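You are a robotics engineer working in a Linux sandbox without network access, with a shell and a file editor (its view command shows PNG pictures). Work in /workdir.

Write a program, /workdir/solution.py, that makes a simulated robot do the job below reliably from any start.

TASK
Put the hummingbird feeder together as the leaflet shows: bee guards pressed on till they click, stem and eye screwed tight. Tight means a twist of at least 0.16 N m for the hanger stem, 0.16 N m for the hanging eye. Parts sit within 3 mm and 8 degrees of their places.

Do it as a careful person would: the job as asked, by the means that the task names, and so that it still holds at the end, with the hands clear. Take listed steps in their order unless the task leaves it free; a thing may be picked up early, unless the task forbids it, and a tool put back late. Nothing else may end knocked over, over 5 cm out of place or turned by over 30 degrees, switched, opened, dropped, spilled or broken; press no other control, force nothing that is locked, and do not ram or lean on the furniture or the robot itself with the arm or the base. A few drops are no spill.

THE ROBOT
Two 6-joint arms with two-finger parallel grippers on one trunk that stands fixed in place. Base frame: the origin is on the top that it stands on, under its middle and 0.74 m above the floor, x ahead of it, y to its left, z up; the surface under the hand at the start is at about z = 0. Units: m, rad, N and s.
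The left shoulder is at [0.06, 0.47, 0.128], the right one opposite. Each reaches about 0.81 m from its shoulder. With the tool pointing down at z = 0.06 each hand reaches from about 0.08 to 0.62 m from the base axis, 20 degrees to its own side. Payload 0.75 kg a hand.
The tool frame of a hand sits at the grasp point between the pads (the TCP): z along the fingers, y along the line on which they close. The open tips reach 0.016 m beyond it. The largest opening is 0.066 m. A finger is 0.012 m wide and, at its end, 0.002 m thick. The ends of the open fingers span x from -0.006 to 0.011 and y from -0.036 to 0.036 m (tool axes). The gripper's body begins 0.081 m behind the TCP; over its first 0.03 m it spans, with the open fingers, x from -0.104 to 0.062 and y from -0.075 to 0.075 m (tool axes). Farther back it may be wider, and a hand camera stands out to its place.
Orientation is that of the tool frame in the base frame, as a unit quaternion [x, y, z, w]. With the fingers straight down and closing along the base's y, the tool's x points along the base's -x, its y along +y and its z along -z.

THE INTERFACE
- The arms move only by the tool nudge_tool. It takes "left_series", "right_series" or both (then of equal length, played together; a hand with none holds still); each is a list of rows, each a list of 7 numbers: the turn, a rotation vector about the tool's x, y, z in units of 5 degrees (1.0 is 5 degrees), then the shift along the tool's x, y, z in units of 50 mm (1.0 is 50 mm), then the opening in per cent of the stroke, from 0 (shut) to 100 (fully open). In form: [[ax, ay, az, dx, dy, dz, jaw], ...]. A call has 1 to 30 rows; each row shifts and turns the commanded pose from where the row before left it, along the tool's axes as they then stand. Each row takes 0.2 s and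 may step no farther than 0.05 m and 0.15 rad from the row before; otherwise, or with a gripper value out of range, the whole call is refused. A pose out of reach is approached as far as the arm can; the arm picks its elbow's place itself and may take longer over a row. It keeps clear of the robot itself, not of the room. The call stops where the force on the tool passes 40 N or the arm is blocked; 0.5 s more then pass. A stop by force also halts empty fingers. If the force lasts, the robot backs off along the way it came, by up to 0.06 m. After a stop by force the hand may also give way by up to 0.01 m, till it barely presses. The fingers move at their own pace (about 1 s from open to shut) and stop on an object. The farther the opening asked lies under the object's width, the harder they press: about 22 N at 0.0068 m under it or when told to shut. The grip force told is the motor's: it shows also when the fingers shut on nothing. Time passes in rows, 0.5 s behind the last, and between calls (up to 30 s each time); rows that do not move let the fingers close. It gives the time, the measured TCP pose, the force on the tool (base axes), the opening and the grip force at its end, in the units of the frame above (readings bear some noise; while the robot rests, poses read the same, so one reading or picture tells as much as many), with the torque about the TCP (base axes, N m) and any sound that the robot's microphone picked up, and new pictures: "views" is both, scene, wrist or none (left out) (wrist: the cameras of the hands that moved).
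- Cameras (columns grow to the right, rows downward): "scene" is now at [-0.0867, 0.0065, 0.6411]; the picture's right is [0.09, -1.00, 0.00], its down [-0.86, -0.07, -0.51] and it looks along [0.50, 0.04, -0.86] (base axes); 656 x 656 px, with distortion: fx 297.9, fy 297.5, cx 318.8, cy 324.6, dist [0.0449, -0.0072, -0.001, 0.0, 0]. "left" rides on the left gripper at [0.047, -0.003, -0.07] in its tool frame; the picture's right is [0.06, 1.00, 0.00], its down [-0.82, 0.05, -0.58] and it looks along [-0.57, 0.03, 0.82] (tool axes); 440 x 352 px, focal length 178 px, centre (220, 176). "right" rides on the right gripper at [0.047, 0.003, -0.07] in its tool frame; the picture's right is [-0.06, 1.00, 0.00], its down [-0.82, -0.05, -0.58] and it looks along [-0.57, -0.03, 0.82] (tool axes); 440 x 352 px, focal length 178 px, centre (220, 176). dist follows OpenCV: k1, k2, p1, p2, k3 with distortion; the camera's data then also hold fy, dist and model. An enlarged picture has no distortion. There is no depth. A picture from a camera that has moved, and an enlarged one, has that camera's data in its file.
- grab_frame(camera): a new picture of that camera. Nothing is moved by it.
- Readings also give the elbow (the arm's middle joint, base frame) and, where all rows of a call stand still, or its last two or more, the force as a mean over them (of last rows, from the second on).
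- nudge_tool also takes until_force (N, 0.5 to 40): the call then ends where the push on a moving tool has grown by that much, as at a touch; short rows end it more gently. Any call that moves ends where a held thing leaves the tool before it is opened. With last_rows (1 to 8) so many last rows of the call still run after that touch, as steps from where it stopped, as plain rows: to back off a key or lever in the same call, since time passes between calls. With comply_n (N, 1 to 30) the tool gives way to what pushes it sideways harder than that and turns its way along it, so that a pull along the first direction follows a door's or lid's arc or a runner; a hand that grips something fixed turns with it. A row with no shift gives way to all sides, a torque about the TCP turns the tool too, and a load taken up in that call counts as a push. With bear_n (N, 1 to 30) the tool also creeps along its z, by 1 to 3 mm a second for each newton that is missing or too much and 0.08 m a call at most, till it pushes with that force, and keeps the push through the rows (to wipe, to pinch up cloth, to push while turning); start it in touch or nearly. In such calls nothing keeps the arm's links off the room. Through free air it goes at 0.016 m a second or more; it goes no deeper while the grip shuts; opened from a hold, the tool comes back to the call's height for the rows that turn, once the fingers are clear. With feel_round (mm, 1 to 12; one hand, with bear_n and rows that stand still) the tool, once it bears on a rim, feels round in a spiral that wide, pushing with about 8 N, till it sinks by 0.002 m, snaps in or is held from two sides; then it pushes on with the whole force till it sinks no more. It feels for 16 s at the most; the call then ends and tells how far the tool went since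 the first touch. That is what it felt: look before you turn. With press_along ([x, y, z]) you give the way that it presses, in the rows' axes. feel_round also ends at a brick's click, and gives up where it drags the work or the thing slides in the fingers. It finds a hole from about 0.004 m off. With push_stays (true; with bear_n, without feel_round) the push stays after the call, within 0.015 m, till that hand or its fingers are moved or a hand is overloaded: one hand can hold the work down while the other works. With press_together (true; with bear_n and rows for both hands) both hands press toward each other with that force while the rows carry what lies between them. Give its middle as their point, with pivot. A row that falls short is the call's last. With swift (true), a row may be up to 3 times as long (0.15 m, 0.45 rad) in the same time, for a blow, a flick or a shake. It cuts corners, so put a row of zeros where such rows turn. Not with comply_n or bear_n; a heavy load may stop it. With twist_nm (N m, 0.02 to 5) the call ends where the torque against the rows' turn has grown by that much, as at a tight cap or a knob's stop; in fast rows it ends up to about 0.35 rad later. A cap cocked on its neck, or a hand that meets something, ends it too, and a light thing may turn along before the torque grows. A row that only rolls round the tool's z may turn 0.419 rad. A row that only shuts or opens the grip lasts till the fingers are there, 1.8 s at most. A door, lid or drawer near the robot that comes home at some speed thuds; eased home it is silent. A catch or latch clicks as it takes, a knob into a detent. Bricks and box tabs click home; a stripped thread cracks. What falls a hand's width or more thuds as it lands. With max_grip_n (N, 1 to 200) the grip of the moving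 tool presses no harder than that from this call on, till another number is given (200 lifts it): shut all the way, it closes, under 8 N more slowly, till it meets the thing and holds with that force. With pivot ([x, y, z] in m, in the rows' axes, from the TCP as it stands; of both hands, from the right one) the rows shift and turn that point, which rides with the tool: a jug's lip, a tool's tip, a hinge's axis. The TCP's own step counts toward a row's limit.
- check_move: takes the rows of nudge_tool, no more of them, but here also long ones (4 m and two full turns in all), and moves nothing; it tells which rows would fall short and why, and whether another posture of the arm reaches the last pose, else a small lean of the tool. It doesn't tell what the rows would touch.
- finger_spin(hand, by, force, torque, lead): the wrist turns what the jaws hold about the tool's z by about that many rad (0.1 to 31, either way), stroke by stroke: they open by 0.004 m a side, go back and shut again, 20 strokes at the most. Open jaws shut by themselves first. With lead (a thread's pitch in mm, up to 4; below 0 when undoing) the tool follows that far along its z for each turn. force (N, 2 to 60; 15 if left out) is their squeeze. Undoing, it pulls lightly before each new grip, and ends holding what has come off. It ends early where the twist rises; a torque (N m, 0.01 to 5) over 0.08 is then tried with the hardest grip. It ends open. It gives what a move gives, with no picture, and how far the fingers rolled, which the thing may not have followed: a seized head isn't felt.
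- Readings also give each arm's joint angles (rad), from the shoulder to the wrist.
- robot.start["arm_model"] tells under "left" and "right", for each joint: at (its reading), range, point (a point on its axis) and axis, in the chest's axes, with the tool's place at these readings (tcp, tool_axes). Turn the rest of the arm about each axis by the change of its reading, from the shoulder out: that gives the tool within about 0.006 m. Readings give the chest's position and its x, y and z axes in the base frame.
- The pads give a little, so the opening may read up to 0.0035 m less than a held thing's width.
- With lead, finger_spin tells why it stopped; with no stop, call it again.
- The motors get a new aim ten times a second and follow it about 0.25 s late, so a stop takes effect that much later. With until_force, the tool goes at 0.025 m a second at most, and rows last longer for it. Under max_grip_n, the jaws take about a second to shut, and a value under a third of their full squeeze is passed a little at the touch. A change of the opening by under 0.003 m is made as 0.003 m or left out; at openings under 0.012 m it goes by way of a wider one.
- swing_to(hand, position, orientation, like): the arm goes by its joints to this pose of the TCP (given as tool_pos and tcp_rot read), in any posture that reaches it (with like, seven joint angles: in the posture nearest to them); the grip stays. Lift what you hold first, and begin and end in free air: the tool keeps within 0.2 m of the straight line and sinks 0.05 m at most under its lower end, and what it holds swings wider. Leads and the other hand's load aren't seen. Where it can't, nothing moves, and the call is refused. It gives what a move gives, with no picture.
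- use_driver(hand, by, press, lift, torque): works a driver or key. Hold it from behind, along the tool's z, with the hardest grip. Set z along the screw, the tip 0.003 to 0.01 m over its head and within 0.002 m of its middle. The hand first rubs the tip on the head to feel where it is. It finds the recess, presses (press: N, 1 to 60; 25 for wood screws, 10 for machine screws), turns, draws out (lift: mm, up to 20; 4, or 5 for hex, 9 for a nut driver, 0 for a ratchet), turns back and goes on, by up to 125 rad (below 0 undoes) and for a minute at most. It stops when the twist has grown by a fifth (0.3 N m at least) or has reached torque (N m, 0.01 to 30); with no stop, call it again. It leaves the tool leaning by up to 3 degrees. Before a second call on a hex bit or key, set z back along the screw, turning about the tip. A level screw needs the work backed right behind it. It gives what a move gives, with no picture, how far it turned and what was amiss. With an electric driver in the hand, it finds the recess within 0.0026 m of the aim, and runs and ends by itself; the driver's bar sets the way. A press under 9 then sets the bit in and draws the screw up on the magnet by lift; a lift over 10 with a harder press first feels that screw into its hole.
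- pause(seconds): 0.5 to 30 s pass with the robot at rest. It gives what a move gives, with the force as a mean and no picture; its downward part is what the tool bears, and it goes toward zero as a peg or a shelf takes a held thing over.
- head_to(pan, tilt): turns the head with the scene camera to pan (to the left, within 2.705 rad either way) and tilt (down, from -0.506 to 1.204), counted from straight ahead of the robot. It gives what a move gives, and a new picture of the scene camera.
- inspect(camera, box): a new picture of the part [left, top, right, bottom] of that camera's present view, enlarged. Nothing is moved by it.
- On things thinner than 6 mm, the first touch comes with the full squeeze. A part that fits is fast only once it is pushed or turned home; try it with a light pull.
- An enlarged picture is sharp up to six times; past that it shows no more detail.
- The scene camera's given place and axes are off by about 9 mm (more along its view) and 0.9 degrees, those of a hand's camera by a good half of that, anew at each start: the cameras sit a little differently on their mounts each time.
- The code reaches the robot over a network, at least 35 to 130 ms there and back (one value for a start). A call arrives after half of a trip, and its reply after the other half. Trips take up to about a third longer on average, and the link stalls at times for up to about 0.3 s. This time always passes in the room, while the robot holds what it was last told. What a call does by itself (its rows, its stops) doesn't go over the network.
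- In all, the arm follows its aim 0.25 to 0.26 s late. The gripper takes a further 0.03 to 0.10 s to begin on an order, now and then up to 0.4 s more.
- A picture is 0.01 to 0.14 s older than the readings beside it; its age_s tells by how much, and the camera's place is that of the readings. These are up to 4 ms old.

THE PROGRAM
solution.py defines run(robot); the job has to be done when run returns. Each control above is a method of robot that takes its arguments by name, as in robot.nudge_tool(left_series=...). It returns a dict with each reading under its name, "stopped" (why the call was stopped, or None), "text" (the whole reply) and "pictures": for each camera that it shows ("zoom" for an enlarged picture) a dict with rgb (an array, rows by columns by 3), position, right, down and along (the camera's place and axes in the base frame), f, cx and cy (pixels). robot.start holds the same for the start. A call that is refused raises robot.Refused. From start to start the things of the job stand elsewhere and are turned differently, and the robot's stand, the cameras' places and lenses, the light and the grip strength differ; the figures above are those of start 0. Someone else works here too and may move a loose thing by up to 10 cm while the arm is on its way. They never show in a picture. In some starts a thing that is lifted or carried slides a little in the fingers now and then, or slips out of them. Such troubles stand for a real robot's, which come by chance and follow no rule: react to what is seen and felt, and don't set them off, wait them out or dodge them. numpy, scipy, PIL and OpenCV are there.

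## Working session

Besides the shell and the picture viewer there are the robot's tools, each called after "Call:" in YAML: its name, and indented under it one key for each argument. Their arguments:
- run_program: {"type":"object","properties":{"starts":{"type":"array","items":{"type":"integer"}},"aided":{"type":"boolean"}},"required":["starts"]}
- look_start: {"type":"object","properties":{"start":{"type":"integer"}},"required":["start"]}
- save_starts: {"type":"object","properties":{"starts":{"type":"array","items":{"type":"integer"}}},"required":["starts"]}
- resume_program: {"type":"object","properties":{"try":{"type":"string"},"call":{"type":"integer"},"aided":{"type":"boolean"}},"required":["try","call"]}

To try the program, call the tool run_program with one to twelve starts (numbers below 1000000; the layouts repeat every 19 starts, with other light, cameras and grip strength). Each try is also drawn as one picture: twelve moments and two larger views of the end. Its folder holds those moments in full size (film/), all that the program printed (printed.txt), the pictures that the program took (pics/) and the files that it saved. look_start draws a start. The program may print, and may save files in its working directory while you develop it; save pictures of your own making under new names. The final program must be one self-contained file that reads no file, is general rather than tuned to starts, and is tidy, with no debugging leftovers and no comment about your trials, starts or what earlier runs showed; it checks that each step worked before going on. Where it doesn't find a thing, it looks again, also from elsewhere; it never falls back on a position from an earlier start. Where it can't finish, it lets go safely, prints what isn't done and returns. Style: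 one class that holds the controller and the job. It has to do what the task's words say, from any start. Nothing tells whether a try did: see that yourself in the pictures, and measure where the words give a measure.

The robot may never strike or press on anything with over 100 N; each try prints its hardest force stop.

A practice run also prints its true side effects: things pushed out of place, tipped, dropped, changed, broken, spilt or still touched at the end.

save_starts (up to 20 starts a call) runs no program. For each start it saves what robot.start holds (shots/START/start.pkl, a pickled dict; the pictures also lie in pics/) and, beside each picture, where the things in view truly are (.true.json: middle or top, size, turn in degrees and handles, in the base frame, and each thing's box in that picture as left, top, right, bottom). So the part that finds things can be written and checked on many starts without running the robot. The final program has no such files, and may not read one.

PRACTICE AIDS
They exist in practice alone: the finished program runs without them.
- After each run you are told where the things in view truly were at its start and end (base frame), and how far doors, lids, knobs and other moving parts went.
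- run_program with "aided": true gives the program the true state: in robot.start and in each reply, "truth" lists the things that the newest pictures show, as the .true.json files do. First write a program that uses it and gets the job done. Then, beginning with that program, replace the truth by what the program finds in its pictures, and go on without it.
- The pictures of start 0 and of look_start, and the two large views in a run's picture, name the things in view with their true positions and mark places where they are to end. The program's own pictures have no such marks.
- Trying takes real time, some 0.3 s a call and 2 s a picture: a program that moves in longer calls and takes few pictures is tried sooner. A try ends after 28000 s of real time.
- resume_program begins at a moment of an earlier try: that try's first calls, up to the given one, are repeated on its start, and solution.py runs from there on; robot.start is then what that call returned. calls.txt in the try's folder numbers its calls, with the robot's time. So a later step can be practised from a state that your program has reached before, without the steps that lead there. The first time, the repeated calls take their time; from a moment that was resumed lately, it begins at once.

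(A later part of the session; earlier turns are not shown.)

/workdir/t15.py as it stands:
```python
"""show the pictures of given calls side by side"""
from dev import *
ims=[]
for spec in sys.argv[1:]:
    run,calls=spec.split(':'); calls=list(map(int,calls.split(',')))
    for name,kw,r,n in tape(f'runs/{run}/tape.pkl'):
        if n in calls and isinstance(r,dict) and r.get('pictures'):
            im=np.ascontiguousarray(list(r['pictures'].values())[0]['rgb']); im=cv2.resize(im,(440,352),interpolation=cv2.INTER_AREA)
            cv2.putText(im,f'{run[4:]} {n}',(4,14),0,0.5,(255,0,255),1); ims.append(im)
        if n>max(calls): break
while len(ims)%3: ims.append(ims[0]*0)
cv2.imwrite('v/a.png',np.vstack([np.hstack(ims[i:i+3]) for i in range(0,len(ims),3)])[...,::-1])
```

```bash
cd /workdir && cat src/b_vision.py; ls runs | tail -20; df -h . | tail -1
```

```text
# ---------------------------------------------------------------- pictures

def view_of(picture, camera):
    """A picture without distortion, taken by this camera."""
    image, f = picture["rgb"], picture["f"]
    centre = np.array([picture["cx"], picture["cy"]]) - 0.5
    if picture.get("dist") is not None:
        lens = np.array([[f, 0, centre[0]], [0, picture["fy"], centre[1]], [0, 0, 1]])
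        plain = np.array([[f, 0, centre[0]], [0, f, centre[1]], [0, 0, 1]])
        image = cv2.undistort(image, lens, np.array(picture["dist"], float), None, plain)
    return Record(image=cv2.GaussianBlur(image.astype(np.float32), (0, 0), 0.7), f=f, centre=centre,
                  size=np.array(image.shape[1::-1]), camera=camera, colours={})


def camera_pose(picture):
    T = shift(picture["position"])
    axes = np.c_[picture["right"], picture["down"], picture["along"]]
    T[:3, :3] = Rotation.from_matrix(axes).as_matrix()
    return T


def project(view, points):
    return points[..., :2] / np.maximum(points[..., 2:], 5 * MM) * view.f + view.centre


def cast(view, T, pixels, height):
    """Where the rays through these pixels of a camera at T meet a level plane."""
    flat = (pixels - view.centre) / view.f
    rays = np.concatenate([flat, np.ones_like(flat[..., :1])], -1) @ T[:3, :3].T
    return T[:3, 3] + rays * (height - T[2, 3]) / np.minimum(rays[..., 2:], -0.01)


def sample(view, pixels):
    return cv2.remap(view.image, pixels.astype(np.float32), None, cv2.INTER_CUBIC,
                     borderMode=cv2.BORDER_REPLICATE)


def likeness(rgb, colour):
    """From 0 to 1, how well pixels fit a part's colour."""
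    if colour == "warm":
        return np.maximum(likeness(rgb, "red"), likeness(rgb, "gold"))
    r, g, b = rgb[..., 0], rgb[..., 1], rgb[..., 2]
    top = np.maximum(np.maximum(r, g), np.maximum(b, 0)) + 10
    if colour == "red":
        score = np.minimum((r - np.maximum(g, b)) / top - 0.25, 0.25 - (g - b) / top) / 0.06
    elif colour == "gold":
        score = np.minimum((np.minimum(r, g) - b) / top - 0.14, 0.45 - (r - g) / top) / 0.04
    else:
        score = np.minimum((np.minimum(np.minimum(r, g), b) / top - 0.8) / 0.03, (top - 120) / 15)
    return 1 / (1 + np.exp(-np.clip(score, -20, 20)))


def colour_map(view, colour):
    if colour not in view.colours:
        view.colours[colour] = likeness(view.image, colour)
    return view.colours[colour]


def paint(image, corners, value=1):
    """Fills the convex hull of some pixel places."""
    hull = cv2.convexHull(np.round(np.clip(corners, -4000, 4000) * 8).astype(np.int32))
    cv2.fillConvexPoly(image, hull, value, shift=3)


def blank(view):
    return np.zeros(view.size[::-1], np.uint8)


def silhouette(view, shape, T, mask, value=1):
    """Paints a shape at T (camera frame) into a mask."""
    points = carry(T, shape.points)
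    pixels = project(view, points)
    for piece in shape.pieces:
        if points[piece, 2].min() > 5 * MM:
            paint(mask, pixels[piece], value)
    return mask


def grown(mask, radius):
    return cv2.dilate(mask, cv2.getStructuringElement(cv2.MORPH_ELLIPSE, (2 * radius + 1,) * 2))


def outline(view, shape, T, hidden):
    """The visible outline of a shape: its points on the shape, pixels, normals and weights."""
    points = carry(T, shape.points)
    pixels = project(view, points).astype(np.float32)
    own = np.zeros(2 * view.size[::-1], np.uint8)
    a, b = [np.zeros(0, int)], [np.zeros(0, int)]
    for piece in shape.pieces:
        if points[piece, 2].min() > 10 * MM:
            hull = cv2.convexHull(pixels[piece], returnPoints=False)[:, 0] + piece.start
            paint(own, pixels[hull] * 2 + 0.5)
            a.append(hull)
            b.append(np.roll(hull, -1))
    a, b = np.concatenate(a), np.concatenate(b)
    run = pixels[b] - pixels[a]
    length = np.linalg.norm(run, axis=1) + 1e-9
    begins = np.r_[0, np.cumsum(length)]
    along = np.arange(0, begins[-1], 2.0)
    k = np.searchsorted(begins, along, "right") - 1
    a, b, share = a[k], b[k], ((along - begins[k]) / length[k])[:, None]
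    at = pixels[a] + run[k] * share
    normal = run[k][:, ::-1] * [1, -1] / length[k, None]
    keep = ((at > 4) & (at < view.size - 5)).all(1)
    for distance in (1.2, 3):
        u, v = np.clip(np.round((at + normal * distance) * 2 + 0.5), 0, 2 * view.size - 1).astype(int).T
        keep &= (own[v, u] == 0) & (hidden[v // 2, u // 2] == 0)
    share = share * points[a, 2:] / (share * points[a, 2:] + (1 - share) * points[b, 2:])
    on_shape = shape.points[a] * (1 - share) + shape.points[b] * share
    return on_shape[keep], at[keep], normal[keep], shape.trust[a][keep]


def find_edges(view, at, normal, colour, reach):
    """How far along each normal the part's colour ends, and where such an edge was found."""
    offsets = np.arange(-reach - 3, reach + 3.01, 0.5)
    rgb = sample(view, at[:, None] + normal[:, None] * offsets[:, None])
    slope = np.linalg.norm(rgb[:, 7:-5] - rgb[:, 5:-7], axis=2)
    like = likeness(rgb, colour)
    inside = np.maximum(like[:, 2:-10], like[:, :-12])
    outside = np.minimum(like[:, 10:-2], like[:, 12:])
    score = slope * inside * (1 - outside) * np.exp(-0.5 * (offsets[6:-6] / reach) ** 2)
    score = score[:, 1:-1] * (slope[:, 1:-1] >= np.maximum(slope[:, :-2], slope[:, 2:]))
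    i, k = np.arange(len(at)), score.argmax(1)
    before, peak, after = slope[i, k], slope[i, k + 1], slope[i, k + 2]
    fine = 0.25 * (before - after) / np.minimum(before - 2 * peak + after, -1e-6)
    return offsets[k + 7] + fine, score[i, k] > 4


def fit_outline(view, shape, start, expected, doubt, hidden):
    """Fits a shape's outline to a picture.  Gives the share of the outline that was found, how surprising
    its pose is, and the information matrix and vector about the twist from the expected pose."""
    scale = view.f / carry(start, shape.middle[None])[0, 2]
    prior = np.zeros((7, 7))
    prior[:6, :6] = np.linalg.inv(doubt)
    prior[6, 6] = 1 / (0.2 + 0.04 * MM * scale) ** 2  # a seventh unknown: edges that all lie too far out
    T, swell = start, 0.0
    for reach in (3 + MM * scale, 2.5 + 0.4 * MM * scale, 3, 2):
        on_shape, at, normal, trust = outline(view, shape, T, hidden)
        total = len(at)
        if total < 10:
            return Record(total=total, share=0, surprise=0)
        offset, found = find_edges(view, at, normal, shape.colour, reach)
        on_shape, normal, trust = on_shape[found], normal[found], trust[found]
        edge = at[found] + normal * offset[found, None]
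        for _ in range(3):
            points = carry(T, on_shape)
            error = ((project(view, points) - edge) * normal).sum(1) + swell
            slope = np.c_[normal, -(normal * points[:, :2]).sum(1) / points[:, 2]]
            slope = (slope * view.f / points[:, 2:]) @ T[:3, :3]
            J = np.c_[slope, np.cross(on_shape, slope), np.ones(len(error))]
            weight = 1.3 * trust / (1 + (error / (0.4 * reach)) ** 2) ** 2
            H, now = J.T @ (J * weight[:, None]), np.r_[gap(expected, T), swell]
            pull = H @ now - J.T @ (weight * error)
            change = np.linalg.solve(H + prior, pull) - now
            T, swell = T @ step(change[:6]), swell + change[6]
    link, moved = H[:6, 6] / (H[6, 6] + prior[6, 6]), gap(expected, T)
    return Record(total=total, share=(abs(error) < 0.8 + 0.15 * MM * scale).sum() / total,
                  surprise=moved @ prior[:6, :6] @ moved,
                  H=H[:6, :6] - np.outer(link, H[6, :6]), pull=pull[:6] - link * pull[6])


def match_silhouette(view, shape, poses, window, hidden):
    """The best score and pose among these poses (camera frame), shifted by up to window pixels."""
    evidence = np.where(hidden, 0, 2 * colour_map(view, shape.colour) - 1).astype(np.float32)
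    square = np.ones((7, 7), np.uint8)
    best = -1.0, poses[0]
    for T in poses:
        pixels = project(view, carry(T, shape.points))
        low, high = np.maximum(pixels.min(0), 0), np.minimum(pixels.max(0), view.size)
        if (high - low).min() < 3:
            continue
        cell = max(1, (high - low).max() / (160 if shape.radius > 0.06 else 56))
        corner, margin = low - 4 * cell, int(np.ceil(window / cell))
        size = np.ceil((high - low) / cell + 8).astype(int)
        mask = np.zeros(size[::-1], np.uint8)
        for piece in shape.pieces:
            paint(mask, (pixels[piece] - corner) / cell)
        inner, outer = mask - 0.8 * cv2.erode(mask, square), cv2.dilate(mask, square) - mask
        template = (inner / max(inner.sum(), 1) - outer / max(outer.sum(), 1)) / 2
        area = cv2.warpAffine(evidence, np.c_[np.eye(2) * cell, corner - margin * cell],
                              tuple(size + 2 * margin), flags=cv2.INTER_LINEAR | cv2.WARP_INVERSE_MAP)
        _, score, _, at = cv2.minMaxLoc(cv2.matchTemplate(area, template.astype(np.float32), cv2.TM_CCORR))
        if score > best[0]:
            depth = carry(T, shape.middle[None])[0, 2]
            best = score, shift(np.r_[(np.array(at) - margin) * cell * depth / view.f, 0]) @ T
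    return best


# ---------------------------------------------------------------- the map of the table

CELL = 2.5 * MM
MAP_CORNER = np.array([-0.3, -0.9])
MAP_PLACES = np.stack(np.meshgrid(MAP_CORNER[0] + CELL * np.arange(480),
                                  MAP_CORNER[1] + CELL * np.arange(720)), -1)


def look_up(chart, points):
    cells = ((points[..., :2] - MAP_CORNER) / CELL + 0.5).astype(int)
    return chart[np.clip(cells[..., 1], 0, chart.shape[0] - 1), np.clip(cells[..., 0], 0, chart.shape[1] - 1)]


def robot_heights():
    """The camera's pole and the bases of the arms."""
    heights = np.zeros(MAP_PLACES.shape[:2], np.float32)
    for radius, height in ((0.054, 0.015), (0.04, 0.05), (0.024, 1.0)):
        heights[apart(MAP_PLACES, (0, 0)) < radius] = height
    for shoulder in SHOULDERS.values():
        offset = MAP_PLACES - shoulder[:2]
        heights[(offset[..., 0] < 0) & (abs(offset[..., 1]) < 0.06)] = 0.09
        for radius, height in ((0.108, 0.025), (0.075, 0.08), (0.06, 0.19)):
            heights = np.maximum(heights, np.float32(height) * (apart(MAP_PLACES, shoulder) < radius))
    return heights


def leaflet_heights(view, T):
    """The leaflet, which leans back from a straight edge, and the wall behind it."""
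    places = np.concatenate([MAP_PLACES, np.zeros_like(MAP_PLACES[..., :1])], -1)
    rgb = sample(view, project(view, carry(inverse(T), places)))
    hue = rgb / (rgb.sum(-1, keepdims=True) + 1) - 1 / 3
    x, y = MAP_PLACES[..., 0], MAP_PLACES[..., 1]
    table = np.median(hue[(x > 0.08) & (x < 0.4) & (abs(y) < 0.35)], 0)
    other = (hue @ table < 0.4 * table @ table) & (x > 0.3) & (abs(y) < 0.62)
    other = cv2.morphologyEx(other.astype(np.uint8), cv2.MORPH_OPEN, np.ones((9, 9), np.uint8))
    other[:, -1] = 1
    labels = cv2.connectedComponents(other)[1]
    front = x[0, (labels == labels[0, -1]).argmax(1)]
    lines = np.arange(0.3, 0.67, CELL)[:, None, None] + np.arange(-0.25, 0.25, 0.01)[:, None] * (y[:, 0] + 0.2)
    lines = lines.reshape(-1, len(front))
    line = lines[(abs(lines - front) < 4 * MM).sum(1).argmax()]  # what lies before it are parts
    edge = cv2.erode(np.maximum(front, line).astype(np.float32)[:, None], np.ones((13, 1), np.uint8))
    return np.where(x > edge, np.minimum(0.02 + 4.5 * (x - edge), 0.3), 0).astype(np.float32)
024_start12
024_start18
024_start3
024_start4
024_start5
025_start3
025_start4
026_start3
027_start10
027_start21
027_start25
027_start26
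027_start27
027_start28
027_start30
027_start32
027_start33
027_start34
027_start35
027_start36
/dev/vda        252G  8.4G   73G  11% /
```

```bash
cd /workdir && for s in 26 27 32; do echo == $s; grep -n "RAISED" runs/027_start$s/dev.txt | head -5; grep "tint" runs/027_start$s/dev.txt | tail -n +12 | head -0; done; awk '/take_stock/{c++} c>=1' runs/027_start27/dev.txt | grep -v "  go " | tail -n 400 | head -0; grep -n "take_stock" runs/027_start27/dev.txt | head
```

```text
== 26
806:[555 880s] survey RAISED RuntimeError('not found: stem') 
910:[639 1030s] survey RAISED RuntimeError('not found: guard, stem') 
1001:[686 1128s] survey RAISED RuntimeError('not found: guard, stem') 
1092:[733 1226s] survey RAISED RuntimeError('not found: guard, stem') 
1183:[783 1334s] survey RAISED RuntimeError('not found: guard, stem') 
== 27
867:[632 900s] survey RAISED RuntimeError('not found: stem') 
972:[672 958s] survey RAISED RuntimeError('not found: stem') 
1076:[715 1027s] survey RAISED RuntimeError('not found: stem') 
1180:[753 1092s] survey RAISED RuntimeError('not found: stem') 
1284:[792 1158s] survey RAISED RuntimeError('not found: stem') 
== 32
95:[37 80s] pick RAISED RuntimeError("the flower isn't as it was seen") 
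543:[390 535s] fit RAISED RuntimeError('stopped in row 2 (right hand): the force on the tool passed its limit at 40 N (the readings are from after the stop); the commanded pose is now the measured one') 
1003:[687 1006s] survey RAISED RuntimeError('not found: stem') 
1106:[845 1120s] survey RAISED RuntimeError('not found: flower, stem') 
1202:[997 1300s] survey RAISED RuntimeError('not found: flower, stem') 
762:[598 842s] take_stock
873:[636 911s] take_stock
978:[676 970s] take_stock
1082:[719 1038s] take_stock
1186:[757 1104s] take_stock
1290:[796 1170s] take_stock
1394:[836 1242s] take_stock
1498:[874 1308s] take_stock
1602:[914 1379s] take_stock
1706:[951 1439s] take_stock
```

```bash
cd /workdir && sed -n 755,870p runs/027_start27/dev.txt | cut -c1-160 | grep -v "  go " | awk '!(/tint scene/ && c++>2 && c<50)' | head -70; python3 t15.py 027_start27:600,601 
```

```text
[594 830s] track -0.1 0.1 ('cover', [0.2, 0.018, 0.044], -16.0, 0) ('stem', [0.2, 0.019, 0.096], 77.0, 0) ('eye', [0.2, 0.019, 0.155], 102.0, 0)
[594 830s] withdraw left
[595 832s] CHECKPOINT f None
[595 832s] survey
[598 842s] take_stock
[599 842s]   obs scene z3.6 cover1 True share 0.96/1313 d [-0.28  0.35  0.  ] [-0.  -0.   0.1] err [ 4.7  5.5 -0.4] tilt 0
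[599 842s] track 0.1 0.4 ('cover', [0.2, 0.018, 0.044], -16.0, 0) ('stem', [0.2, 0.019, 0.096], 77.0, 0) ('eye', [0.2, 0.019, 0.155], 102.0, 0)
[600 842s]   tint scene flower2 True 0.92
[600 842s]   tint scene flower3 True 0.88
[600 842s]   tint scene flower4 True 0.92
[600 842s]   tint scene stem12 True 0.32
[600 842s]   tint scene moat13 True None
[600 842s]   tint scene eye14 True 0.65
[600 842s]   tint scene flower2 True 0.92
[600 842s]   tint scene flower3 True 0.92
[600 842s]   tint scene flower4 True 0.89
[600 842s]   tint scene flower5 True 0.85
[600 842s]   tint scene flower6 True 0.86
[600 842s]   tint scene guard7 True 0.96
[600 842s]   tint scene guard8 True 0.96
[600 842s]   tint scene guard9 True 0.97
[600 842s]   tint scene guard10 True 0.97
[600 842s]   tint scene guard11 True 0.97
[600 842s]   tint scene stem12 True 0.32
[600 842s]   tint scene moat13 True None
[600 842s]   tint scene eye14 True 0.62
[600 842s]   tint scene flower2 True 0.92
[600 842s]   tint scene flower3 True 0.88
[600 842s]   tint scene flower4 True 0.92
[600 842s]   tint scene flower5 True 0.89
[600 842s]   tint scene flower6 True 0.84
[600 842s]   tint scene guard7 True 0.97
[600 842s]   tint scene guard8 True 0.97
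[600 842s]   tint scene guard9 True 0.97
[600 842s]   tint scene guard10 True 0.97
[600 842s]   tint scene guard11 True 0.97
[600 842s]   tint scene stem12 True 0.24
[600 842s]   tint scene moat13 True None
[600 842s]   tint scene eye14 True 0.62
[600 842s]   tint scene flower2 True 0.92
[600 842s]   tint scene flower3 True 0.88
[600 842s]   tint scene flower4 True 0.92
[600 842s]   tint scene flower5 True 0.89
[600 842s]   tint scene flower6 True 0.84
[600 842s]   tint scene guard7 True 0.97
[600 842s]   tint scene guard8 True 0.97
[600 842s]   tint scene guard9 True 0.97
[600 842s]   tint scene guard10 True 0.97
[600 842s]   tint scene guard11 True 0.97
[600 842s]   tint scene stem12 True 0.24
[600 842s]   tint scene moat13 True None
[600 842s]   tint scene eye14 True None
[600 842s]   tint scene stem12 False 0.32
[621 879s]   obs left z2.1 stem12 False share 0.38/48 d [-0.  0. -0.] [-0.  0. -0.] err [  51.5 -171.8  -52. ] tilt 0
[632 900s] survey RAISED RuntimeError('not found: stem') 
[632 900s] FREE HANDS
[633 904s] withdraw right
```

View /workdir/v/a.png

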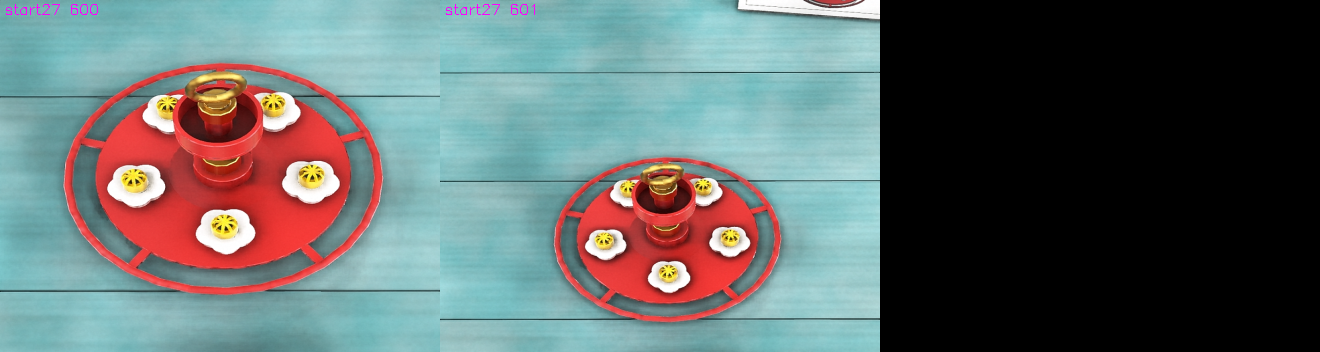

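```bash
cd /workdir && grep -h "tint .* stem12 True" runs/02[67]*/dev.txt | awk '{print $4,$7}' | sort | uniq -c | awk '{printf "%s:%s(%s) ",$2,$3,$1}'; echo; grep -h "tint .* eye14 True" runs/02[67]*/dev.txt | awk '{print $4,$7}' | sort | uniq -c | awk '{printf "%s:%s(%s) ",$2,$3,$1}'; echo; n=$(grep -n "fit .* eye14" runs/027_start21/dev.txt | head -1 | cut -d: -f1); tail -n +$n runs/027_start21/dev.txt | grep -v "  go \|  obs\|tint" | head -90 | cut -c1-190
```

```text
left:0.83(1) left:0.84(2) left:0.85(3) left:0.87(1) left:0.88(1) right:0.77(1) right:0.82(1) scene:0.15(1) scene:0.18(4) scene:0.19(3) scene:0.2(1) scene:0.21(1) scene:0.23(1) scene:0.24(9) scene:0.25(1) scene:0.27(1) scene:0.28(2) scene:0.29(4) scene:0.31(1) scene:0.32(5) scene:0.33(6) scene:0.34(8) scene:0.35(9) scene:0.36(8) scene:0.37(3) scene:0.38(2) scene:0.39(4) scene:0.4(9) scene:0.41(5) scene:0.42(6) scene:0.43(8) scene:0.44(19) scene:0.45(27) scene:0.46(10) scene:0.47(7) scene:0.48(4) scene:0.49(10) scene:0.5(3) scene:0.51(8) scene:0.52(6) scene:0.53(4) scene:0.54(1) scene:0.55(1) scene:0.58(1) scene:0.65(2) scene:0.66(5) 
left:0.8(1) left:0.82(1) left:0.83(1) left:0.86(2) left:0.87(1) right:0.82(1) right:0.83(1) right:0.89(1) scene:0.42(1) scene:0.44(1) scene:0.45(3) scene:0.47(1) scene:0.48(2) scene:0.49(2) scene:0.5(11) scene:0.52(4) scene:0.53(3) scene:0.54(10) scene:0.55(6) scene:0.56(10) scene:0.57(14) scene:0.58(10) scene:0.59(2) scene:0.6(3) scene:0.61(8) scene:0.62(5) scene:0.63(3) scene:0.65(2) scene:0.66(3) scene:0.68(15) scene:0.69(4) scene:0.7(4) scene:0.71(1) scene:0.75(1) scene:0.76(1) scene:None(192) 
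[574 863s] fit left eye14
[576 868s] track -0.0 0.4 ('cover', [0.221, -0.001, 0.044], 132.0, 0) ('stem', [0.221, 0.0, 0.096], -108.0, 0) ('eye', [0.22, 0.006, 0.2], -107.0, 1)
[586 878s] enter eye14 True off [1.37 0.27 6.29] entry 9.9 calls 8
[589 884s] track -3.1 1.5 ('cover', [0.219, 0.003, 0.043], 129.0, 0) ('stem', [0.22, 0.003, 0.096], -111.0, 0) ('eye', [0.22, 0.003, 0.157], -37.0, 0)
[590 886s] roll -2.47 -> 2.62 of 2.75 False along 3 twist 0.07
[592 888s] screw_tight eye14
[594 889s] track 0.1 0.3 ('cover', [0.219, 0.003, 0.044], 129.0, 0) ('stem', [0.22, 0.003, 0.096], -111.0, 0) ('eye', [0.22, 0.003, 0.157], -38.0, 0)
[602 899s]   grip eye14 w 20.3 N 31.2
[605 903s] track -11.5 3.3 ('cover', [0.211, 0.008, 0.044], 117.0, 0) ('stem', [0.211, 0.009, 0.096], -122.0, 0) ('eye', [0.211, 0.009, 0.157], 162.0, 0)
[606 905s] roll -0.53 -> 2.46 of 2.75 False along 11 twist 0.07
[606 905s] steady right left
[611 916s] steady -> [-2.75 -2.65 -2.55 -2.45 -2.35 -2.25 -2.15 -2.05 -1.95 -1.85 w [49.0, 65.9]
[612 916s] track 0.1 0.0 ('cover', [0.211, 0.008, 0.044], 117.0, 0) ('stem', [0.212, 0.008, 0.096], -122.0, 0) ('eye', [0.212, 0.008, 0.157], 162.0, 0)
[617 922s]   grip eye14 w 20.3 N 31.0
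[619 928s] track 0.6 3.3 ('cover', [0.21, 0.007, 0.043], 118.0, 0) ('stem', [0.211, 0.008, 0.096], -122.0, 0) ('eye', [0.211, 0.008, 0.157], 84.0, 0)
[620 930s] roll -0.71 -> 0.78 of 2.75 False along 1 twist 0.23
[627 938s]   grip eye14 w 19.5 N 30.9
[629 944s] track -1.0 2.4 ('cover', [0.21, 0.009, 0.043], 117.0, 0) ('stem', [0.21, 0.009, 0.096], -123.0, 0) ('eye', [0.21, 0.009, 0.156], 2.0, 0)
[630 946s] roll -2.36 -> -0.87 of 2.75 False along 1 twist 0.23
[633 948s]   grip eye14 w 19.5 N 30.7
[635 955s] track -0.3 2.2 ('cover', [0.21, 0.009, 0.043], 117.0, 0) ('stem', [0.21, 0.01, 0.096], -123.0, 0) ('eye', [0.21, 0.01, 0.156], -82.0, 0)
[636 956s] roll -0.88 -> 0.61 of 2.75 False along 0 twist 0.23
[641 962s]   grip eye14 w 19.5 N 31.4
[643 969s] track -1.0 2.5 ('cover', [0.209, 0.01, 0.043], 116.0, 0) ('stem', [0.21, 0.011, 0.096], -124.0, 0) ('eye', [0.21, 0.011, 0.156], -167.0, 0)
[644 970s] roll -2.54 -> -1.05 of 2.75 False along 1 twist 0.22
[649 975s]   grip eye14 w 19.8 N 30.5
[651 982s] track -1.1 2.2 ('cover', [0.209, 0.012, 0.043], 114.0, 0) ('stem', [0.21, 0.012, 0.096], -125.0, 0) ('eye', [0.21, 0.012, 0.156], 109.0, 0)
[652 983s] roll -1.06 -> 0.42 of 2.75 False along 1 twist 0.21
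[657 989s]   grip eye14 w 19.5 N 31.2
[659 996s] track -0.9 2.5 ('cover', [0.208, 0.013, 0.043], 114.0, 0) ('stem', [0.209, 0.014, 0.096], -126.0, 0) ('eye', [0.209, 0.014, 0.155], 24.0, 0)
[660 998s] roll -2.71 -> -1.24 of 2.75 False along 1 twist 0.2
[664 1001s]   grip eye14 w 20.2 N 31.3
[666 1008s] track -0.4 2.9 ('cover', [0.208, 0.013, 0.043], 113.0, 0) ('stem', [0.209, 0.014, 0.096], -126.0, 0) ('eye', [0.209, 0.014, 0.155], -60.0, 0)
[667 1009s] roll -1.26 -> 0.21 of 2.75 False along 0 twist 0.19
[672 1014s]   grip eye14 w 19.5 N 31.2
[674 1022s] track -0.4 2.3 ('cover', [0.208, 0.014, 0.043], 113.0, 0) ('stem', [0.209, 0.015, 0.096], -127.0, 0) ('eye', [0.209, 0.015, 0.155], -143.0, 0)
[675 1023s] roll 0.20 -> 1.67 of 2.75 False along 0 twist 0.18
[675 1023s] withdraw right
[677 1025s] track 0.0 0.2 ('cover', [0.208, 0.014, 0.044], 113.0, 0) ('stem', [0.208, 0.015, 0.096], -127.0, 0) ('eye', [0.208, 0.015, 0.155], -143.0, 0)
[677 1025s] withdraw left
[678 1027s] screw_tight RAISED RuntimeError("the eye doesn't get tight") 
[678 1027s] FREE HANDS
[679 1028s] withdraw left
[681 1030s] withdraw right
[682 1032s] survey
[685 1043s] take_stock
[686 1043s] track 0.1 0.9 ('cover', [0.208, 0.014, 0.044], 113.0, 0) ('stem', [0.208, 0.015, 0.096], -127.0, 0) ('eye', [0.208, 0.015, 0.155], -143.0, 0)
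[687 1043s] advance
[687 1043s] slide_feeder [0.23 0.   0.  ]
[689 1048s] track 0.1 0.8 ('cover', [0.208, 0.014, 0.044], 113.0, 0) ('stem', [0.208, 0.015, 0.096], -127.0, 0) ('eye', [0.208, 0.015, 0.155], -143.0, 0)
[694 1056s] withdraw left
[696 1057s] track 0.2 1.9 ('cover', [0.215, 0.004, 0.044], 113.0, 0) ('stem', [0.216, 0.005, 0.096], -126.0, 0) ('eye', [0.216, 0.005, 0.155], -143.0, 0)
[696 1057s] screw_tight eye14
[698 1059s] track 0.0 0.1 ('cover', [0.215, 0.004, 0.044], 113.0, 0) ('stem', [0.216, 0.005, 0.096], -126.0, 0) ('eye', [0.216, 0.005, 0.155], -143.0, 0)
[703 1065s]   grip eye14 w 24.3 N 31.1
[703 1065s] screw_tight RAISED RuntimeError('the fingers have missed the eye') 
[703 1065s] FREE HANDS
[704 1066s] withdraw left
[705 1068s] survey
[707 1073s] take_stock
[708 1073s] track -1.4 0.4 ('cover', [0.216, 0.004, 0.044], 112.0, 0) ('stem', [0.216, 0.004, 0.096], -128.0, 0) ('eye', [0.216, 0.004, 0.155], -144.0, 0)
[709 1073s] advance
[709 1073s] screw_tight eye14
[711 1082s] track -0.0 1.1 ('cover', [0.216, 0.004, 0.044], 112.0, 0) ('stem', [0.216, 0.004, 0.096], -128.0, 0) ('eye', [0.216, 0.004, 0.155], -144.0, 0)
[715 1089s]   grip eye14 w 25.6 N 31.2
[715 1089s] screw_tight RAISED RuntimeError('the fingers have missed the eye') 
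[715 1089s] FREE HANDS
[716 1090s] withdraw right
[717 1092s] survey
[719 1097s] take_stock
[720 1097s] track 1.6 1.7 ('cover', [0.215, 0.004, 0.044], 113.0, 0) ('stem', [0.216, 0.005, 0.096], -126.0, 0) ('eye', [0.216, 0.005, 0.155], -143.0, 0)
[721 1097s] advance
[721 1097s] screw_tight eye14
[723 1104s] track -0.2 1.5 ('cover', [0.215, 0.004, 0.044], 113.0, 0) ('stem', [0.216, 0.005, 0.096], -126.0, 0) ('eye', [0.216, 0.005, 0.155], -143.0, 0)
[727 1109s]   grip eye14 w 25.3 N 31.0
[727 1109s] screw_tight RAISED RuntimeError('the fingers have missed the eye') 
[727 1109s] FREE HANDS
[728 1110s] withdraw right
[729 1112s] survey
[731 1118s] take_stock
[732 1118s] track 0.2 1.4 ('cover', [0.215, 0.004, 0.044], 113.0, 0) ('stem', [0.216, 0.005, 0.096], -126.0, 0) ('eye', [0.216, 0.005, 0.155], -143.0, 0)
[733 1118s] advance
[733 1118s] screw_tight eye14
[735 1124s] track -0.1 1.3 ('cover', [0.215, 0.004, 0.044], 113.0, 0) ('stem', [0.216, 0.005, 0.096], -126.0, 0) ('eye', [0.216, 0.005, 0.155], -143.0, 0)
[739 1130s]   grip eye14 w 25.9 N 31.1
[739 1130s] screw_tight RAISED RuntimeError('the fingers have missed the eye') 
[739 1130s] FREE HANDS
[740 1131s] withdraw right
[741 1132s] survey
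[743 1138s] take_stock
```

```bash
cd /workdir && n=$(grep -n "fit .* eye14" runs/027_start28/dev.txt | head -1 | cut -d: -f1); tail -n +$n runs/027_start28/dev.txt | grep -v "tint" | head -120 | cut -c1-190
```

```text
[422 648s] fit left eye14
[423 654s]   go l 27 [227   3 194] e [-0.5  0.4 -0.4] dq [ 0  3 -3 -1  6 -2] F [-1.0, 2.4, -1.3]
[424 654s]   obs left z1.6 cover1 True share 0.97/943 d [-0.71  0.32  0.27] [0. 0. 0.] err [-4.2  2.6 -0.3] tilt 0
[424 654s] track 0.0 0.7 ('cover', [0.232, -0.002, 0.044], -130.0, 0) ('stem', [0.232, -0.002, 0.096], -176.0, 0) ('eye', [0.231, 0.0, 0.2], 65.0, 0)
[425 654s]   obs left z2.9 eye14 True share 0.99/344 d [-0.05  0.04  0.13] [ 0.  -0.2  0.2] err [-4.7  2.2 -0. ] tilt 0
[426 654s]   obs left z6.0 stem12 True share 0.69/90 d [-0.36 -0.13 -0.07] [ 0.1 -0.2  0. ] err [-5.2  3.1 39.6] tilt 0
[427 656s]   go l 4 [227   1 163] e [-0.1 -0.3  0.3] dq [ 0  0 -1 -1  0  1] F [1.7, -5.1, 0.0]
[428 658s]   go l 3 [227   1 152] e [ 0.1  0.9 -1.8] dq [0 1 4 1 0 1] F [-2.2, 2.4, -0.3]
[428 658s] enter eye14 True off [0.4  0.22 2.32] entry 9.9 calls 2
[431 662s]   obs left z1.3 cover1 True share 0.95/753 d [ 0.48  0.82 -0.04] [-0.  -0.  -0.9] err [-3.7  3.1  0.7] tilt 0
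[431 662s] track -0.9 1.0 ('cover', [0.231, -0.001, 0.043], -131.0, 0) ('stem', [0.231, -0.001, 0.096], -177.0, 0) ('eye', [0.231, -0.001, 0.157], 149.0, 0)
[432 664s] roll -2.32 -> 2.47 of 2.75 False along 1 twist 0.07
[433 666s]   go l 5 [227   2 211] e [-0.2  0.2 -0.5] dq [ 0 -2  5 -1 -3 -2] F [-1.6, 4.8, -1.5]
[434 666s] screw_tight eye14
[435 667s]   go l 1 [227   2 212] e [ 0.6 -0.6  0.5] dq [ 1  3 -6 -2  2 -5] F [1.6, -5.5, 1.5]
[436 667s]   obs left z1.8 cover1 True share 0.94/1186 d [ 0.04 -0.04  0.04] [-0. -0. -0.] err [-3.8  3.1 -0.3] tilt 0
[436 667s] track -0.0 0.1 ('cover', [0.231, -0.001, 0.044], -131.0, 0) ('stem', [0.231, -0.001, 0.096], -177.0, 0) ('eye', [0.231, -0.001, 0.157], 149.0, 0)
[437 669s]   go l 5 [226   3 155] e [-0.1 -0.5  1. ] dq [-1  0 -3  3  1 -4] F [1.5, -3.4, 1.9]
[439 672s]   go l 1 [225   2 154] e [-0.5 -0.3  1.8] dq [ 0 -3 -1 -3  1 -2] F [-0.9, 0.6, 0.2]
[440 673s]   go l 1 [225   3 150] e [-1.   0.8 -1.7] dq [ 0  3  1 -3  5  0] F [-0.7, 3.0, -0.8]
[441 674s]   go l 1 [225   3 151] e [-0.5 -0.4 -1.2] dq [-1  4 -4 -2  3 -1] F [1.2, -1.8, -0.2]
[442 676s]   grip eye14 w 21.1 N 25.9
[445 680s]   obs left z1.3 cover1 True share 0.94/813 d [ 0.1   0.98 -0.11] [-0.1  0.  -2.8] err [-4.5  2.5  0.7] tilt 0
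[445 680s] track -2.8 1.1 ('cover', [0.229, 0.002, 0.043], -134.0, 0) ('stem', [0.228, 0.002, 0.096], -180.0, 0) ('eye', [0.228, 0.002, 0.157], -39.0, 0)
[446 682s] roll -0.66 -> 2.64 of 2.75 False along 3 twist 0.07
[448 685s]   go l 1 [222   6 152] e [-1.4  0.3  0.1] dq [ 0 -1  1 -5  3 -2] F [-0.8, -0.1, 0.0]
[449 686s]   grip eye14 w 13.9 N 25.6
[449 686s] screw_tight RAISED RuntimeError('the fingers have missed the eye') 
[449 686s] FREE HANDS
[450 688s] withdraw left
[451 689s]   go l 5 [224   6 215] e [ 0.8  0.3 -0.8] dq [ 3  2  0 -4  1  0] F [-1.7, 3.7, -1.4]
[451 689s] survey
[452 694s]   go l 16 [281 470 250] e [ 0.5  0.2 -0.3] dq [-4  1  0  6 -3 -5] F [1.4, 0.3, 1.7]
[453 695s] take_stock
[454 695s]   obs scene z3.7 cover1 True share 0.95/1310 d [-1.71 -7.22 -0.01] [ 0.   0.  -0.2] err [-3.7  2.8 -0.4] tilt 0
[454 695s] track -0.2 7.4 ('cover', [0.234, -0.003, 0.044], -134.0, 0) ('stem', [0.234, -0.003, 0.096], 180.0, 0) ('eye', [0.234, -0.003, 0.157], -38.0, 0)
[455 695s] advance
[455 695s] screw_tight eye14
[456 700s]   go l 16 [228   0 212] e [-1.6 -0.4  0.7] dq [-2  3 -7 -4  7 -6] F [-1.2, 4.3, -1.5]
[457 700s]   obs left z1.8 cover1 True share 0.96/1217 d [0.08 0.83 0.03] [ 0.1 -0.  -0.1] err [-4.3  3.  -0.3] tilt 0
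[457 700s] track -0.1 0.6 ('cover', [0.234, -0.003, 0.044], -134.0, 0) ('stem', [0.234, -0.003, 0.096], 180.0, 0) ('eye', [0.234, -0.003, 0.157], -38.0, 0)
[458 702s]   go l 5 [230   1 154] e [ 0.9 -0.2 -0.1] dq [ 2  2 -3  0  0  3] F [1.4, -3.9, 0.6]
[460 704s]   go l 1 [228   1 151] e [-1.1  0.7 -1.3] dq [ 1  2  2 -5  4  1] F [-0.7, 2.8, -0.3]
[461 705s]   grip eye14 w 21.1 N 25.9
[464 709s]   obs left z1.3 cover1 True share 0.92/789 d [-0.05  1.5  -0.01] [-0.  -0.  -2.4] err [-4.2  2.3  0.7] tilt 0
[464 709s] track -2.4 1.5 ('cover', [0.232, -0.001, 0.043], -137.0, 0) ('stem', [0.232, -0.001, 0.096], 177.0, 0) ('eye', [0.232, -0.001, 0.156], 151.0, 0)
[465 710s] roll -0.51 -> 2.49 of 2.75 False along 2 twist 0.07
[467 714s]   go l 1 [226   3 152] e [-0.5  0.5  0.7] dq [ 0 -2  1 -2  2  0] F [0.4, -1.3, -0.1]
[468 715s]   grip eye14 w 13.6 N 26.3
[468 715s] screw_tight RAISED RuntimeError('the fingers have missed the eye') 
[468 715s] FREE HANDS
[469 716s] withdraw left
[470 718s]   go l 5 [226   3 214] e [-0.2  0.4 -1.2] dq [ 0  2  0 -1  3 -4] F [-2.0, 4.7, -1.8]
[470 718s] survey
[471 722s]   go l 16 [281 471 250] e [1.2 0.6 0.4] dq [ 0  5 -5  4  1  5] F [1.3, 0.2, 1.1]
[472 723s] take_stock
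[473 723s]   obs scene z3.7 cover1 True share 0.94/1300 d [  0.01 -10.16   0.07] [0. 0. 0.] err [-3.3  2.4 -0.3] tilt 0
[473 723s] track 0.0 10.2 ('cover', [0.24, -0.006, 0.044], -137.0, 0) ('stem', [0.24, -0.007, 0.096], 177.0, 0) ('eye', [0.24, -0.007, 0.156], 150.0, 0)
[474 723s] advance
[474 723s] screw_tight eye14
[475 730s]   go r 24 [234  -3 213] e [-1.6 -0.5  0.8] dq [  2   5 -10   2  15   3] F [-0.8, -4.1, -2.2]
[476 730s]   obs right z1.6 cover1 True share 0.89/1052 d [0.13 0.67 0.1 ] [-0.  0.  0.] err [-3.8  2.8 -0.3] tilt 0
[476 730s] track 0.0 0.7 ('cover', [0.24, -0.006, 0.044], -137.0, 0) ('stem', [0.24, -0.007, 0.096], 177.0, 0) ('eye', [0.24, -0.007, 0.156], 150.0, 0)
[477 732s]   go r 5 [235  -1 156] e [0.1 1.  2.2] dq [ 1 -1 -6  0  1  0] F [1.6, 4.1, 0.3]
[479 734s]   go r 1 [235  -3 153] e [-0.2 -0.6  0.7] dq [ 0 -1 -1  0  3  0] F [-1.3, -1.9, -1.3]
[480 736s]   grip eye14 w 21.1 N 25.8
[483 741s]   obs right z1.2 cover1 True share 0.90/640 d [ 0.98 -0.02 -0.27] [-0.  -0.  -2.8] err [-4.4  3.   0.6] tilt 0
[483 741s] track -2.8 1.0 ('cover', [0.24, -0.006, 0.043], -140.0, 0) ('stem', [0.239, -0.006, 0.096], 175.0, 0) ('eye', [0.239, -0.006, 0.156], -91.0, 0)
[484 742s] roll -1.45 -> 2.74 of 2.75 False along 3 twist 0.07
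[486 745s]   go r 1 [235  -2 152] e [ 0.7 -0.1  0. ] dq [ 0  0  0 -2 -1  0] F [-0.1, -0.4, 0.3]
[487 747s]   grip eye14 w 21.1 N 25.7
[490 751s]   obs right z1.2 cover1 True share 0.90/645 d [ 0.66  0.29 -0.19] [ 0.  -0.  -1.4] err [-4.1  3.  -0.4] tilt 0
[490 751s] track -1.5 0.7 ('cover', [0.239, -0.005, 0.044], -141.0, 0) ('stem', [0.239, -0.005, 0.096], 173.0, 0) ('eye', [0.239, -0.005, 0.155], 98.0, 0)
[491 752s] roll -0.39 -> 2.61 of 2.75 False along 1 twist 0.07
[493 756s]   go r 1 [234   0 153] e [-0.   0.4  0.3] dq [ 1  1 -3 -1  1 -2] F [0.2, 0.0, -0.1]
[494 757s]   grip eye14 w 21.1 N 26.1
[496 760s]   EXTRA {'stopped in row 4 (right hand)': 'the torque grew by the amount asked; the commanded pose is now the measured one'}
[499 761s]   obs right z1.3 cover1 True share 0.90/683 d [-1.84  0.04  0.15] [ 0.  -0.  -1.4] err [-3.7  3.  -0.4] tilt 0
[499 761s] track -1.4 1.8 ('cover', [0.237, -0.007, 0.044], -142.0, 0) ('stem', [0.237, -0.008, 0.096], 172.0, 0) ('eye', [0.237, -0.008, 0.155], 52.0, 0)
[500 763s] roll -0.54 -> 0.27 of 2.75 True along 1 twist 0.07
[500 763s] steady left right
[502 769s]   go l 14 [306 104  98] e [-1.   0.3  0.5] dq [-2 -7  6  2 -6 -2] F [-1.8, 1.2, 0.4]
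[503 771s]   go l 6 [275  58  53] e [-0.4  0.2  0.3] dq [-1 -3  3  1 -3  2] F [-1.3, 2.1, 1.2]
[504 772s]   go l 3 [277  56  47] e [ 1.1 -2.2  6. ] dq [ -1 -10  -3  -6   1  -3] F [-0.1, 0.3, 5.0]
[505 773s] steady -> [-2.75 -2.65 -2.55 -2.45 -2.35 -2.25 -2.15 -2.05 -1.95 -1.85 w [65.7, 49.0]
[506 773s]   obs right z1.3 cover1 True share 0.92/630 d [-0.71  0.08 -0.02] [ 0.  -0.  -0.2] err [-4.1  3.5 -0.4] tilt 0
[506 773s] track -0.2 0.7 ('cover', [0.237, -0.008, 0.044], -142.0, 0) ('stem', [0.237, -0.008, 0.096], 172.0, 0) ('eye', [0.237, -0.008, 0.155], 52.0, 0)
[508 777s]   go r 1 [232  -3 153] e [-0.4  0.   1.7] dq [ 0 -3  0  1  1  2] F [-1.0, -0.8, 0.5]
[509 778s]   go r 1 [232  -3 152] e [-0.1  0.   2.2] dq [ 0 -4  0  1  0 -2] F [-0.4, -1.1, 1.1]
[510 779s]   grip eye14 w 21.1 N 26.2
[511 788s]   EXTRA {'stopped in row 26 (right hand)': 'the torque grew by the amount asked; the commanded pose is now the measured one'}
[514 790s]   obs right z1.3 cover1 True share 0.86/701 d [ 1.53 -5.43 -0.11] [-0.   0.  -4.6] err [-4.2  2.8 -0.4] tilt 0
[514 790s] track -4.6 5.6 ('cover', [0.235, -0.004, 0.044], -147.0, 0) ('stem', [0.235, -0.004, 0.096], 162.0, 0) ('eye', [0.235, -0.004, 0.155], 23.0, 0)
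[515 792s] roll 0.26 -> 1.45 of 2.75 True along 5 twist 0.23
[515 792s] withdraw left
[516 793s]   go l 4 [289  75  77] e [ 0.8 -0.3  1.1] dq [-1 -4 -2  6 -6 -2] F [0.1, -0.9, -1.9]
[517 793s]   obs right z1.3 cover1 True share 0.89/764 d [-0.09 -0.09 -0.03] [ 0.   0.  -0.3] err [-4.2  2.7 -0.4] tilt 0
[517 793s] track -0.3 0.1 ('cover', [0.235, -0.004, 0.044], -147.0, 0) ('stem', [0.234, -0.005, 0.096], 162.0, 0) ('eye', [0.234, -0.005, 0.155], 23.0, 0)
[517 793s] withdraw right
[518 795s]   go r 5 [228   0 211] e [ 0.4 -1.1 -0.4] dq [-2 -3  6  0 -1  0] F [-2.7, -4.0, -1.9]
[518 795s] CHECKPOINT f None
[518 795s] survey
[519 799s]   go l 15 [279 470 250] e [-1.  -0.2  0.1] dq [ 1  0  0 -2  5  0] F [1.8, -0.9, 0.4]
[520 803s]   go r 16 [ 281 -470  251] e [ 1.  -0.5  0.7] dq [-4  2 -4  2 -1  1] F [2.3, 0.5, 1.4]
[521 804s] take_stock
[522 804s]   obs scene z3.7 cover1 True share 0.94/1299 d [-0.05 -0.22  0.05] [0. 0. 0.] err [-4.   2.5 -0.4] tilt 0
[522 804s] track 0.0 0.2 ('cover', [0.235, -0.004, 0.044], -147.0, 0) ('stem', [0.234, -0.005, 0.096], 162.0, 0) ('eye', [0.234, -0.005, 0.155], 23.0, 0)
[523 804s] finish
[523 804s] FREE HANDS
```

```bash
cd /workdir && cat t15.py t13.py; python3 t15.py 027_start28:425,431,445,464,483,490
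```

```text
"""show the pictures of given calls side by side"""
from dev import *
ims=[]
for spec in sys.argv[1:]:
    run,calls=spec.split(':'); calls=list(map(int,calls.split(',')))
    for name,kw,r,n in tape(f'runs/{run}/tape.pkl'):
        if n in calls and isinstance(r,dict) and r.get('pictures'):
            im=np.ascontiguousarray(list(r['pictures'].values())[0]['rgb']); im=cv2.resize(im,(440,352),interpolation=cv2.INTER_AREA)
            cv2.putText(im,f'{run[4:]} {n}',(4,14),0,0.5,(255,0,255),1); ims.append(im)
        if n>max(calls): break
while len(ims)%3: ims.append(ims[0]*0)
cv2.imwrite('v/a.png',np.vstack([np.hstack(ims[i:i+3]) for i in range(0,len(ims),3)])[...,::-1])
"""replay up to a failing travel and explain it"""
from dev import *
import dev,glob
dev.OUT[0]=open('/dev/null','w')
run,at=sys.argv[1],int(sys.argv[2])
n=max(k for k in (int(os.path.basename(p)[2:-4]) for p in glob.glob(f'runs/{run}/ck*.pkl')) if k<=at)
r=Replay('runs/'+run,n); s=make(r,f'runs/{run}/ck{n}.pkl'); Dev.save=lambda *a:None
def why(s,arm,q,chart,roomy):
    frames = shift(arm.base) @ np.array(links(arm.side, q + arm.bias)); tips=fingers(min(max(arm.width,arm.opening),STROKE)).reshape(-1,3); held=s.load(arm)
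    if held and roomy: tips=np.r_[tips,carry(held.T,s.bulk(held).points[::5])]
    cl=[(carry(Tt,pts)[:,2]-look_up(h,carry(Tt,pts))).min()*1000 for Tt,pts,h in ((frames[-1],tips,chart.roomy if roomy else chart.tight),(frames[-1],GRIPPER_BODY,chart.wide),(frames[2],FOREARM_BODY,chart.wide))]
    return 'q',q,'reach',reachable(arm.side,q),'spares',spares_robot(arm.side,forward(arm.side,q)),np.round(cl)
def travel(s,arm,T,chart):
    try: Feeder.travel(s,arm,T,chart)
    except RuntimeError as e:
        if s.robot.n>=at:
            print(s.robot.n,e,arm.side,'from',s.pose(arm.tool)[:3,3]*1000,'to',T[:3,3]*1000,'load',s.load(arm) and s.load(arm).kind,[f.name for f in traceback.extract_stack()[-6:-1] if f.name!='f'])
            for nm,P in(('here',s.pose(arm.tool)),('goal',T)):
                for up in(0,0.016,0.03,0.06): print(' ',nm,up,*why(s,arm,s.joints(arm,rise(up)@P),chart,up>0))
            pickle.dump((s.__dict__|{'robot':None},arm.side,T),open('scratch/travel.pkl','wb'))
            raise End
        raise
Dev.travel=travel
try: s.assemble() if n>2 else s.attempt(s.survey)
except End as e: print(e)
```

View /workdir/v/a.png

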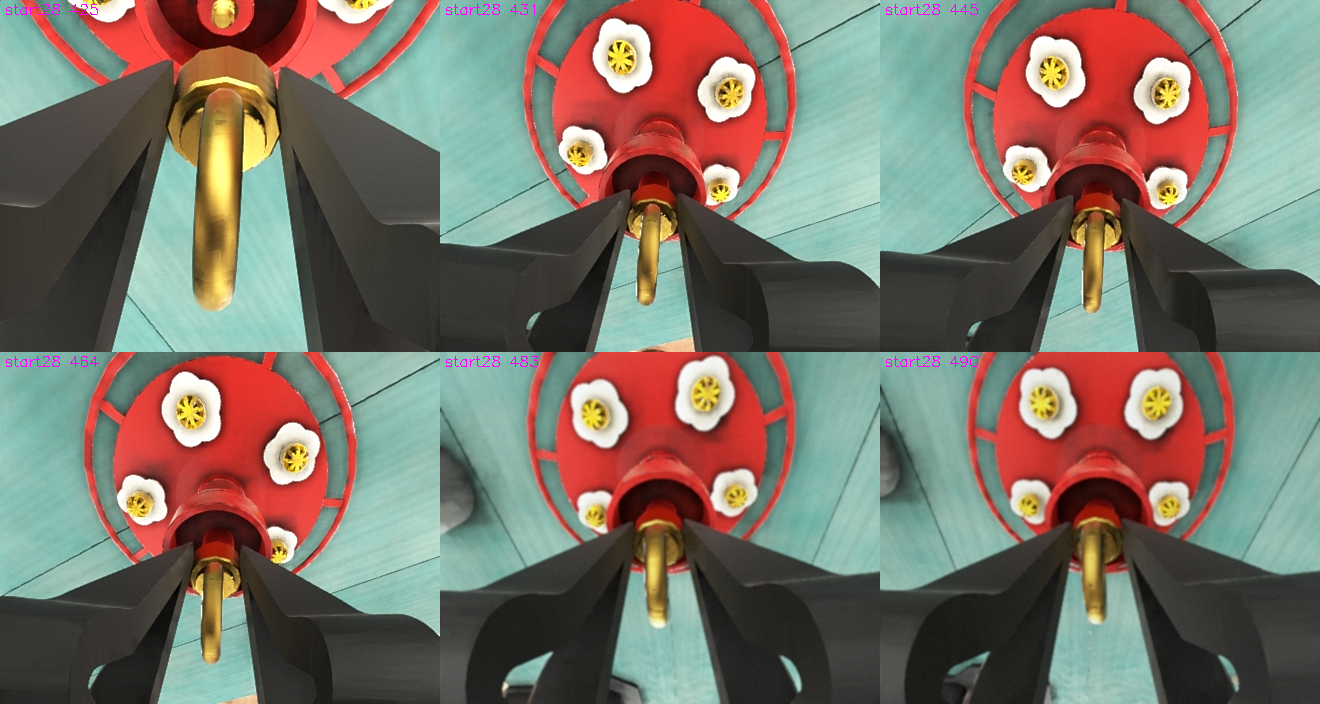

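```bash
cd /workdir && grep -h "REACH" runs/027*/dev.txt | cut -c1-330 | sed 's/^\[[0-9]* [0-9]*s\]//' | sort | uniq -c | sort -rn | head -12; n=$(grep -n "REACH" runs/027_start34/dev.txt | head -1 | cut -d: -f1); sed -n "$((n-14)),$((n+14))p" runs/027_start34/dev.txt | cut -c1-220
```

```text
     30    REACH 003, 1.651, 0.04]
     24    REACH 3, -0.012, 1.663, 0.009]
      9    REACH 03, 1.651, 0.038]
      6    REACH 93, -0.012, 1.663, 0.01]
      5    REACH , 1.651, 0.04]
      4    REACH  -0.012, 1.663, 0.01]
      3    REACH 03, 1.651, 0.037]
      3    REACH  1.651, 0.038]
[297 458s]   go l 3 [228  40  75] e [-0.2 -0.9  1.7] dq [ 1 -3 -2 -5  0  1] F [0.0, 0.7, 0.2]
[297 458s] enter guard7 True off [ 0.2  -0.73  5.33] entry 9.6 calls 5
[298 459s]   go l 2 [228  39  71] e [ 0.2 -1.   3.9] dq [-1 -7 -3  0  2 -7] F [1.0, -1.2, 3.0]
[299 460s]   EXTRA {'heard': 'snap'}
[301 463s]   go l 4 [227  43 103] e [-0.2  0.7 -1.2] dq [ 0  1  3  1 -1 -1] F [-0.3, -0.5, -0.7]
[302 463s]   tint left guard7 True 0.88
[302 463s] CHECKPOINT f stem
[302 463s] advance
[302 463s] fetch stem
[302 463s] relay stem12
[302 463s] pick left stem12 [135 231  19]/148
[303 468s]   go l 23 [137 228  58] e [ 1.6 -2.3 -1. ] dq [ -4  11  -4  -7 -13   4] F [1.5, -2.5, -1.0]
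[304 468s]   obs left z2.2 stem12 True share 0.85/311 d [-0.85  0.21  0.42] [0.4 0.4 0.3] err [12.7 -1.2 -0.3] tilt 95
[304 468s]   recog stem12 96:0.85/1 0:0.10/0 96:0.80/0 96:0.85/1 now 96 true 95
[305 470s]   REACH 03, 1.651, 0.037]
right_elbow: [-0.0401, -0.4699, 0.4169]
left joints allow a turn about the tool's z of: [4.887, 0.0]
chest position: [-0.0002, 0.0, 0.1279]
chest axes: [[1.0, 0.0, 0.0], [0.0, 1.0, 0.0], [0.0, 0.0, 1.0]]
head pan, tilt: [0.0, 1.052]
[306 471s]   go l 5 [138 228  46] e [ 1.7 -4.2 26.8] dq [  -9 -104  -50  220   76 -260] F [-0.2, -0.2, -1.3]
[307 472s]   REACH 03, 1.651, 0.037]
right_elbow: [-0.0401, -0.4699, 0.4169]
left joints allow a turn about the tool's z of: [4.887, 0.0]
chest position: [-0.0002, 0.0, 0.1279]
chest axes: [[1.0, 0.0, 0.0], [0.0, 1.0, 0.0], [0.0, 0.0, 1.0]]
head pan, tilt: [0.0, 1.052]
[308 472s]   go l 4 [139 228  45] e [ 2.1 -4.2 25.9] dq [ -10 -100  -51  220   72 -249] F [-1.1, 0.9, -1.1]
[309 473s]   REACH 03, 1.651, 0.037]
```

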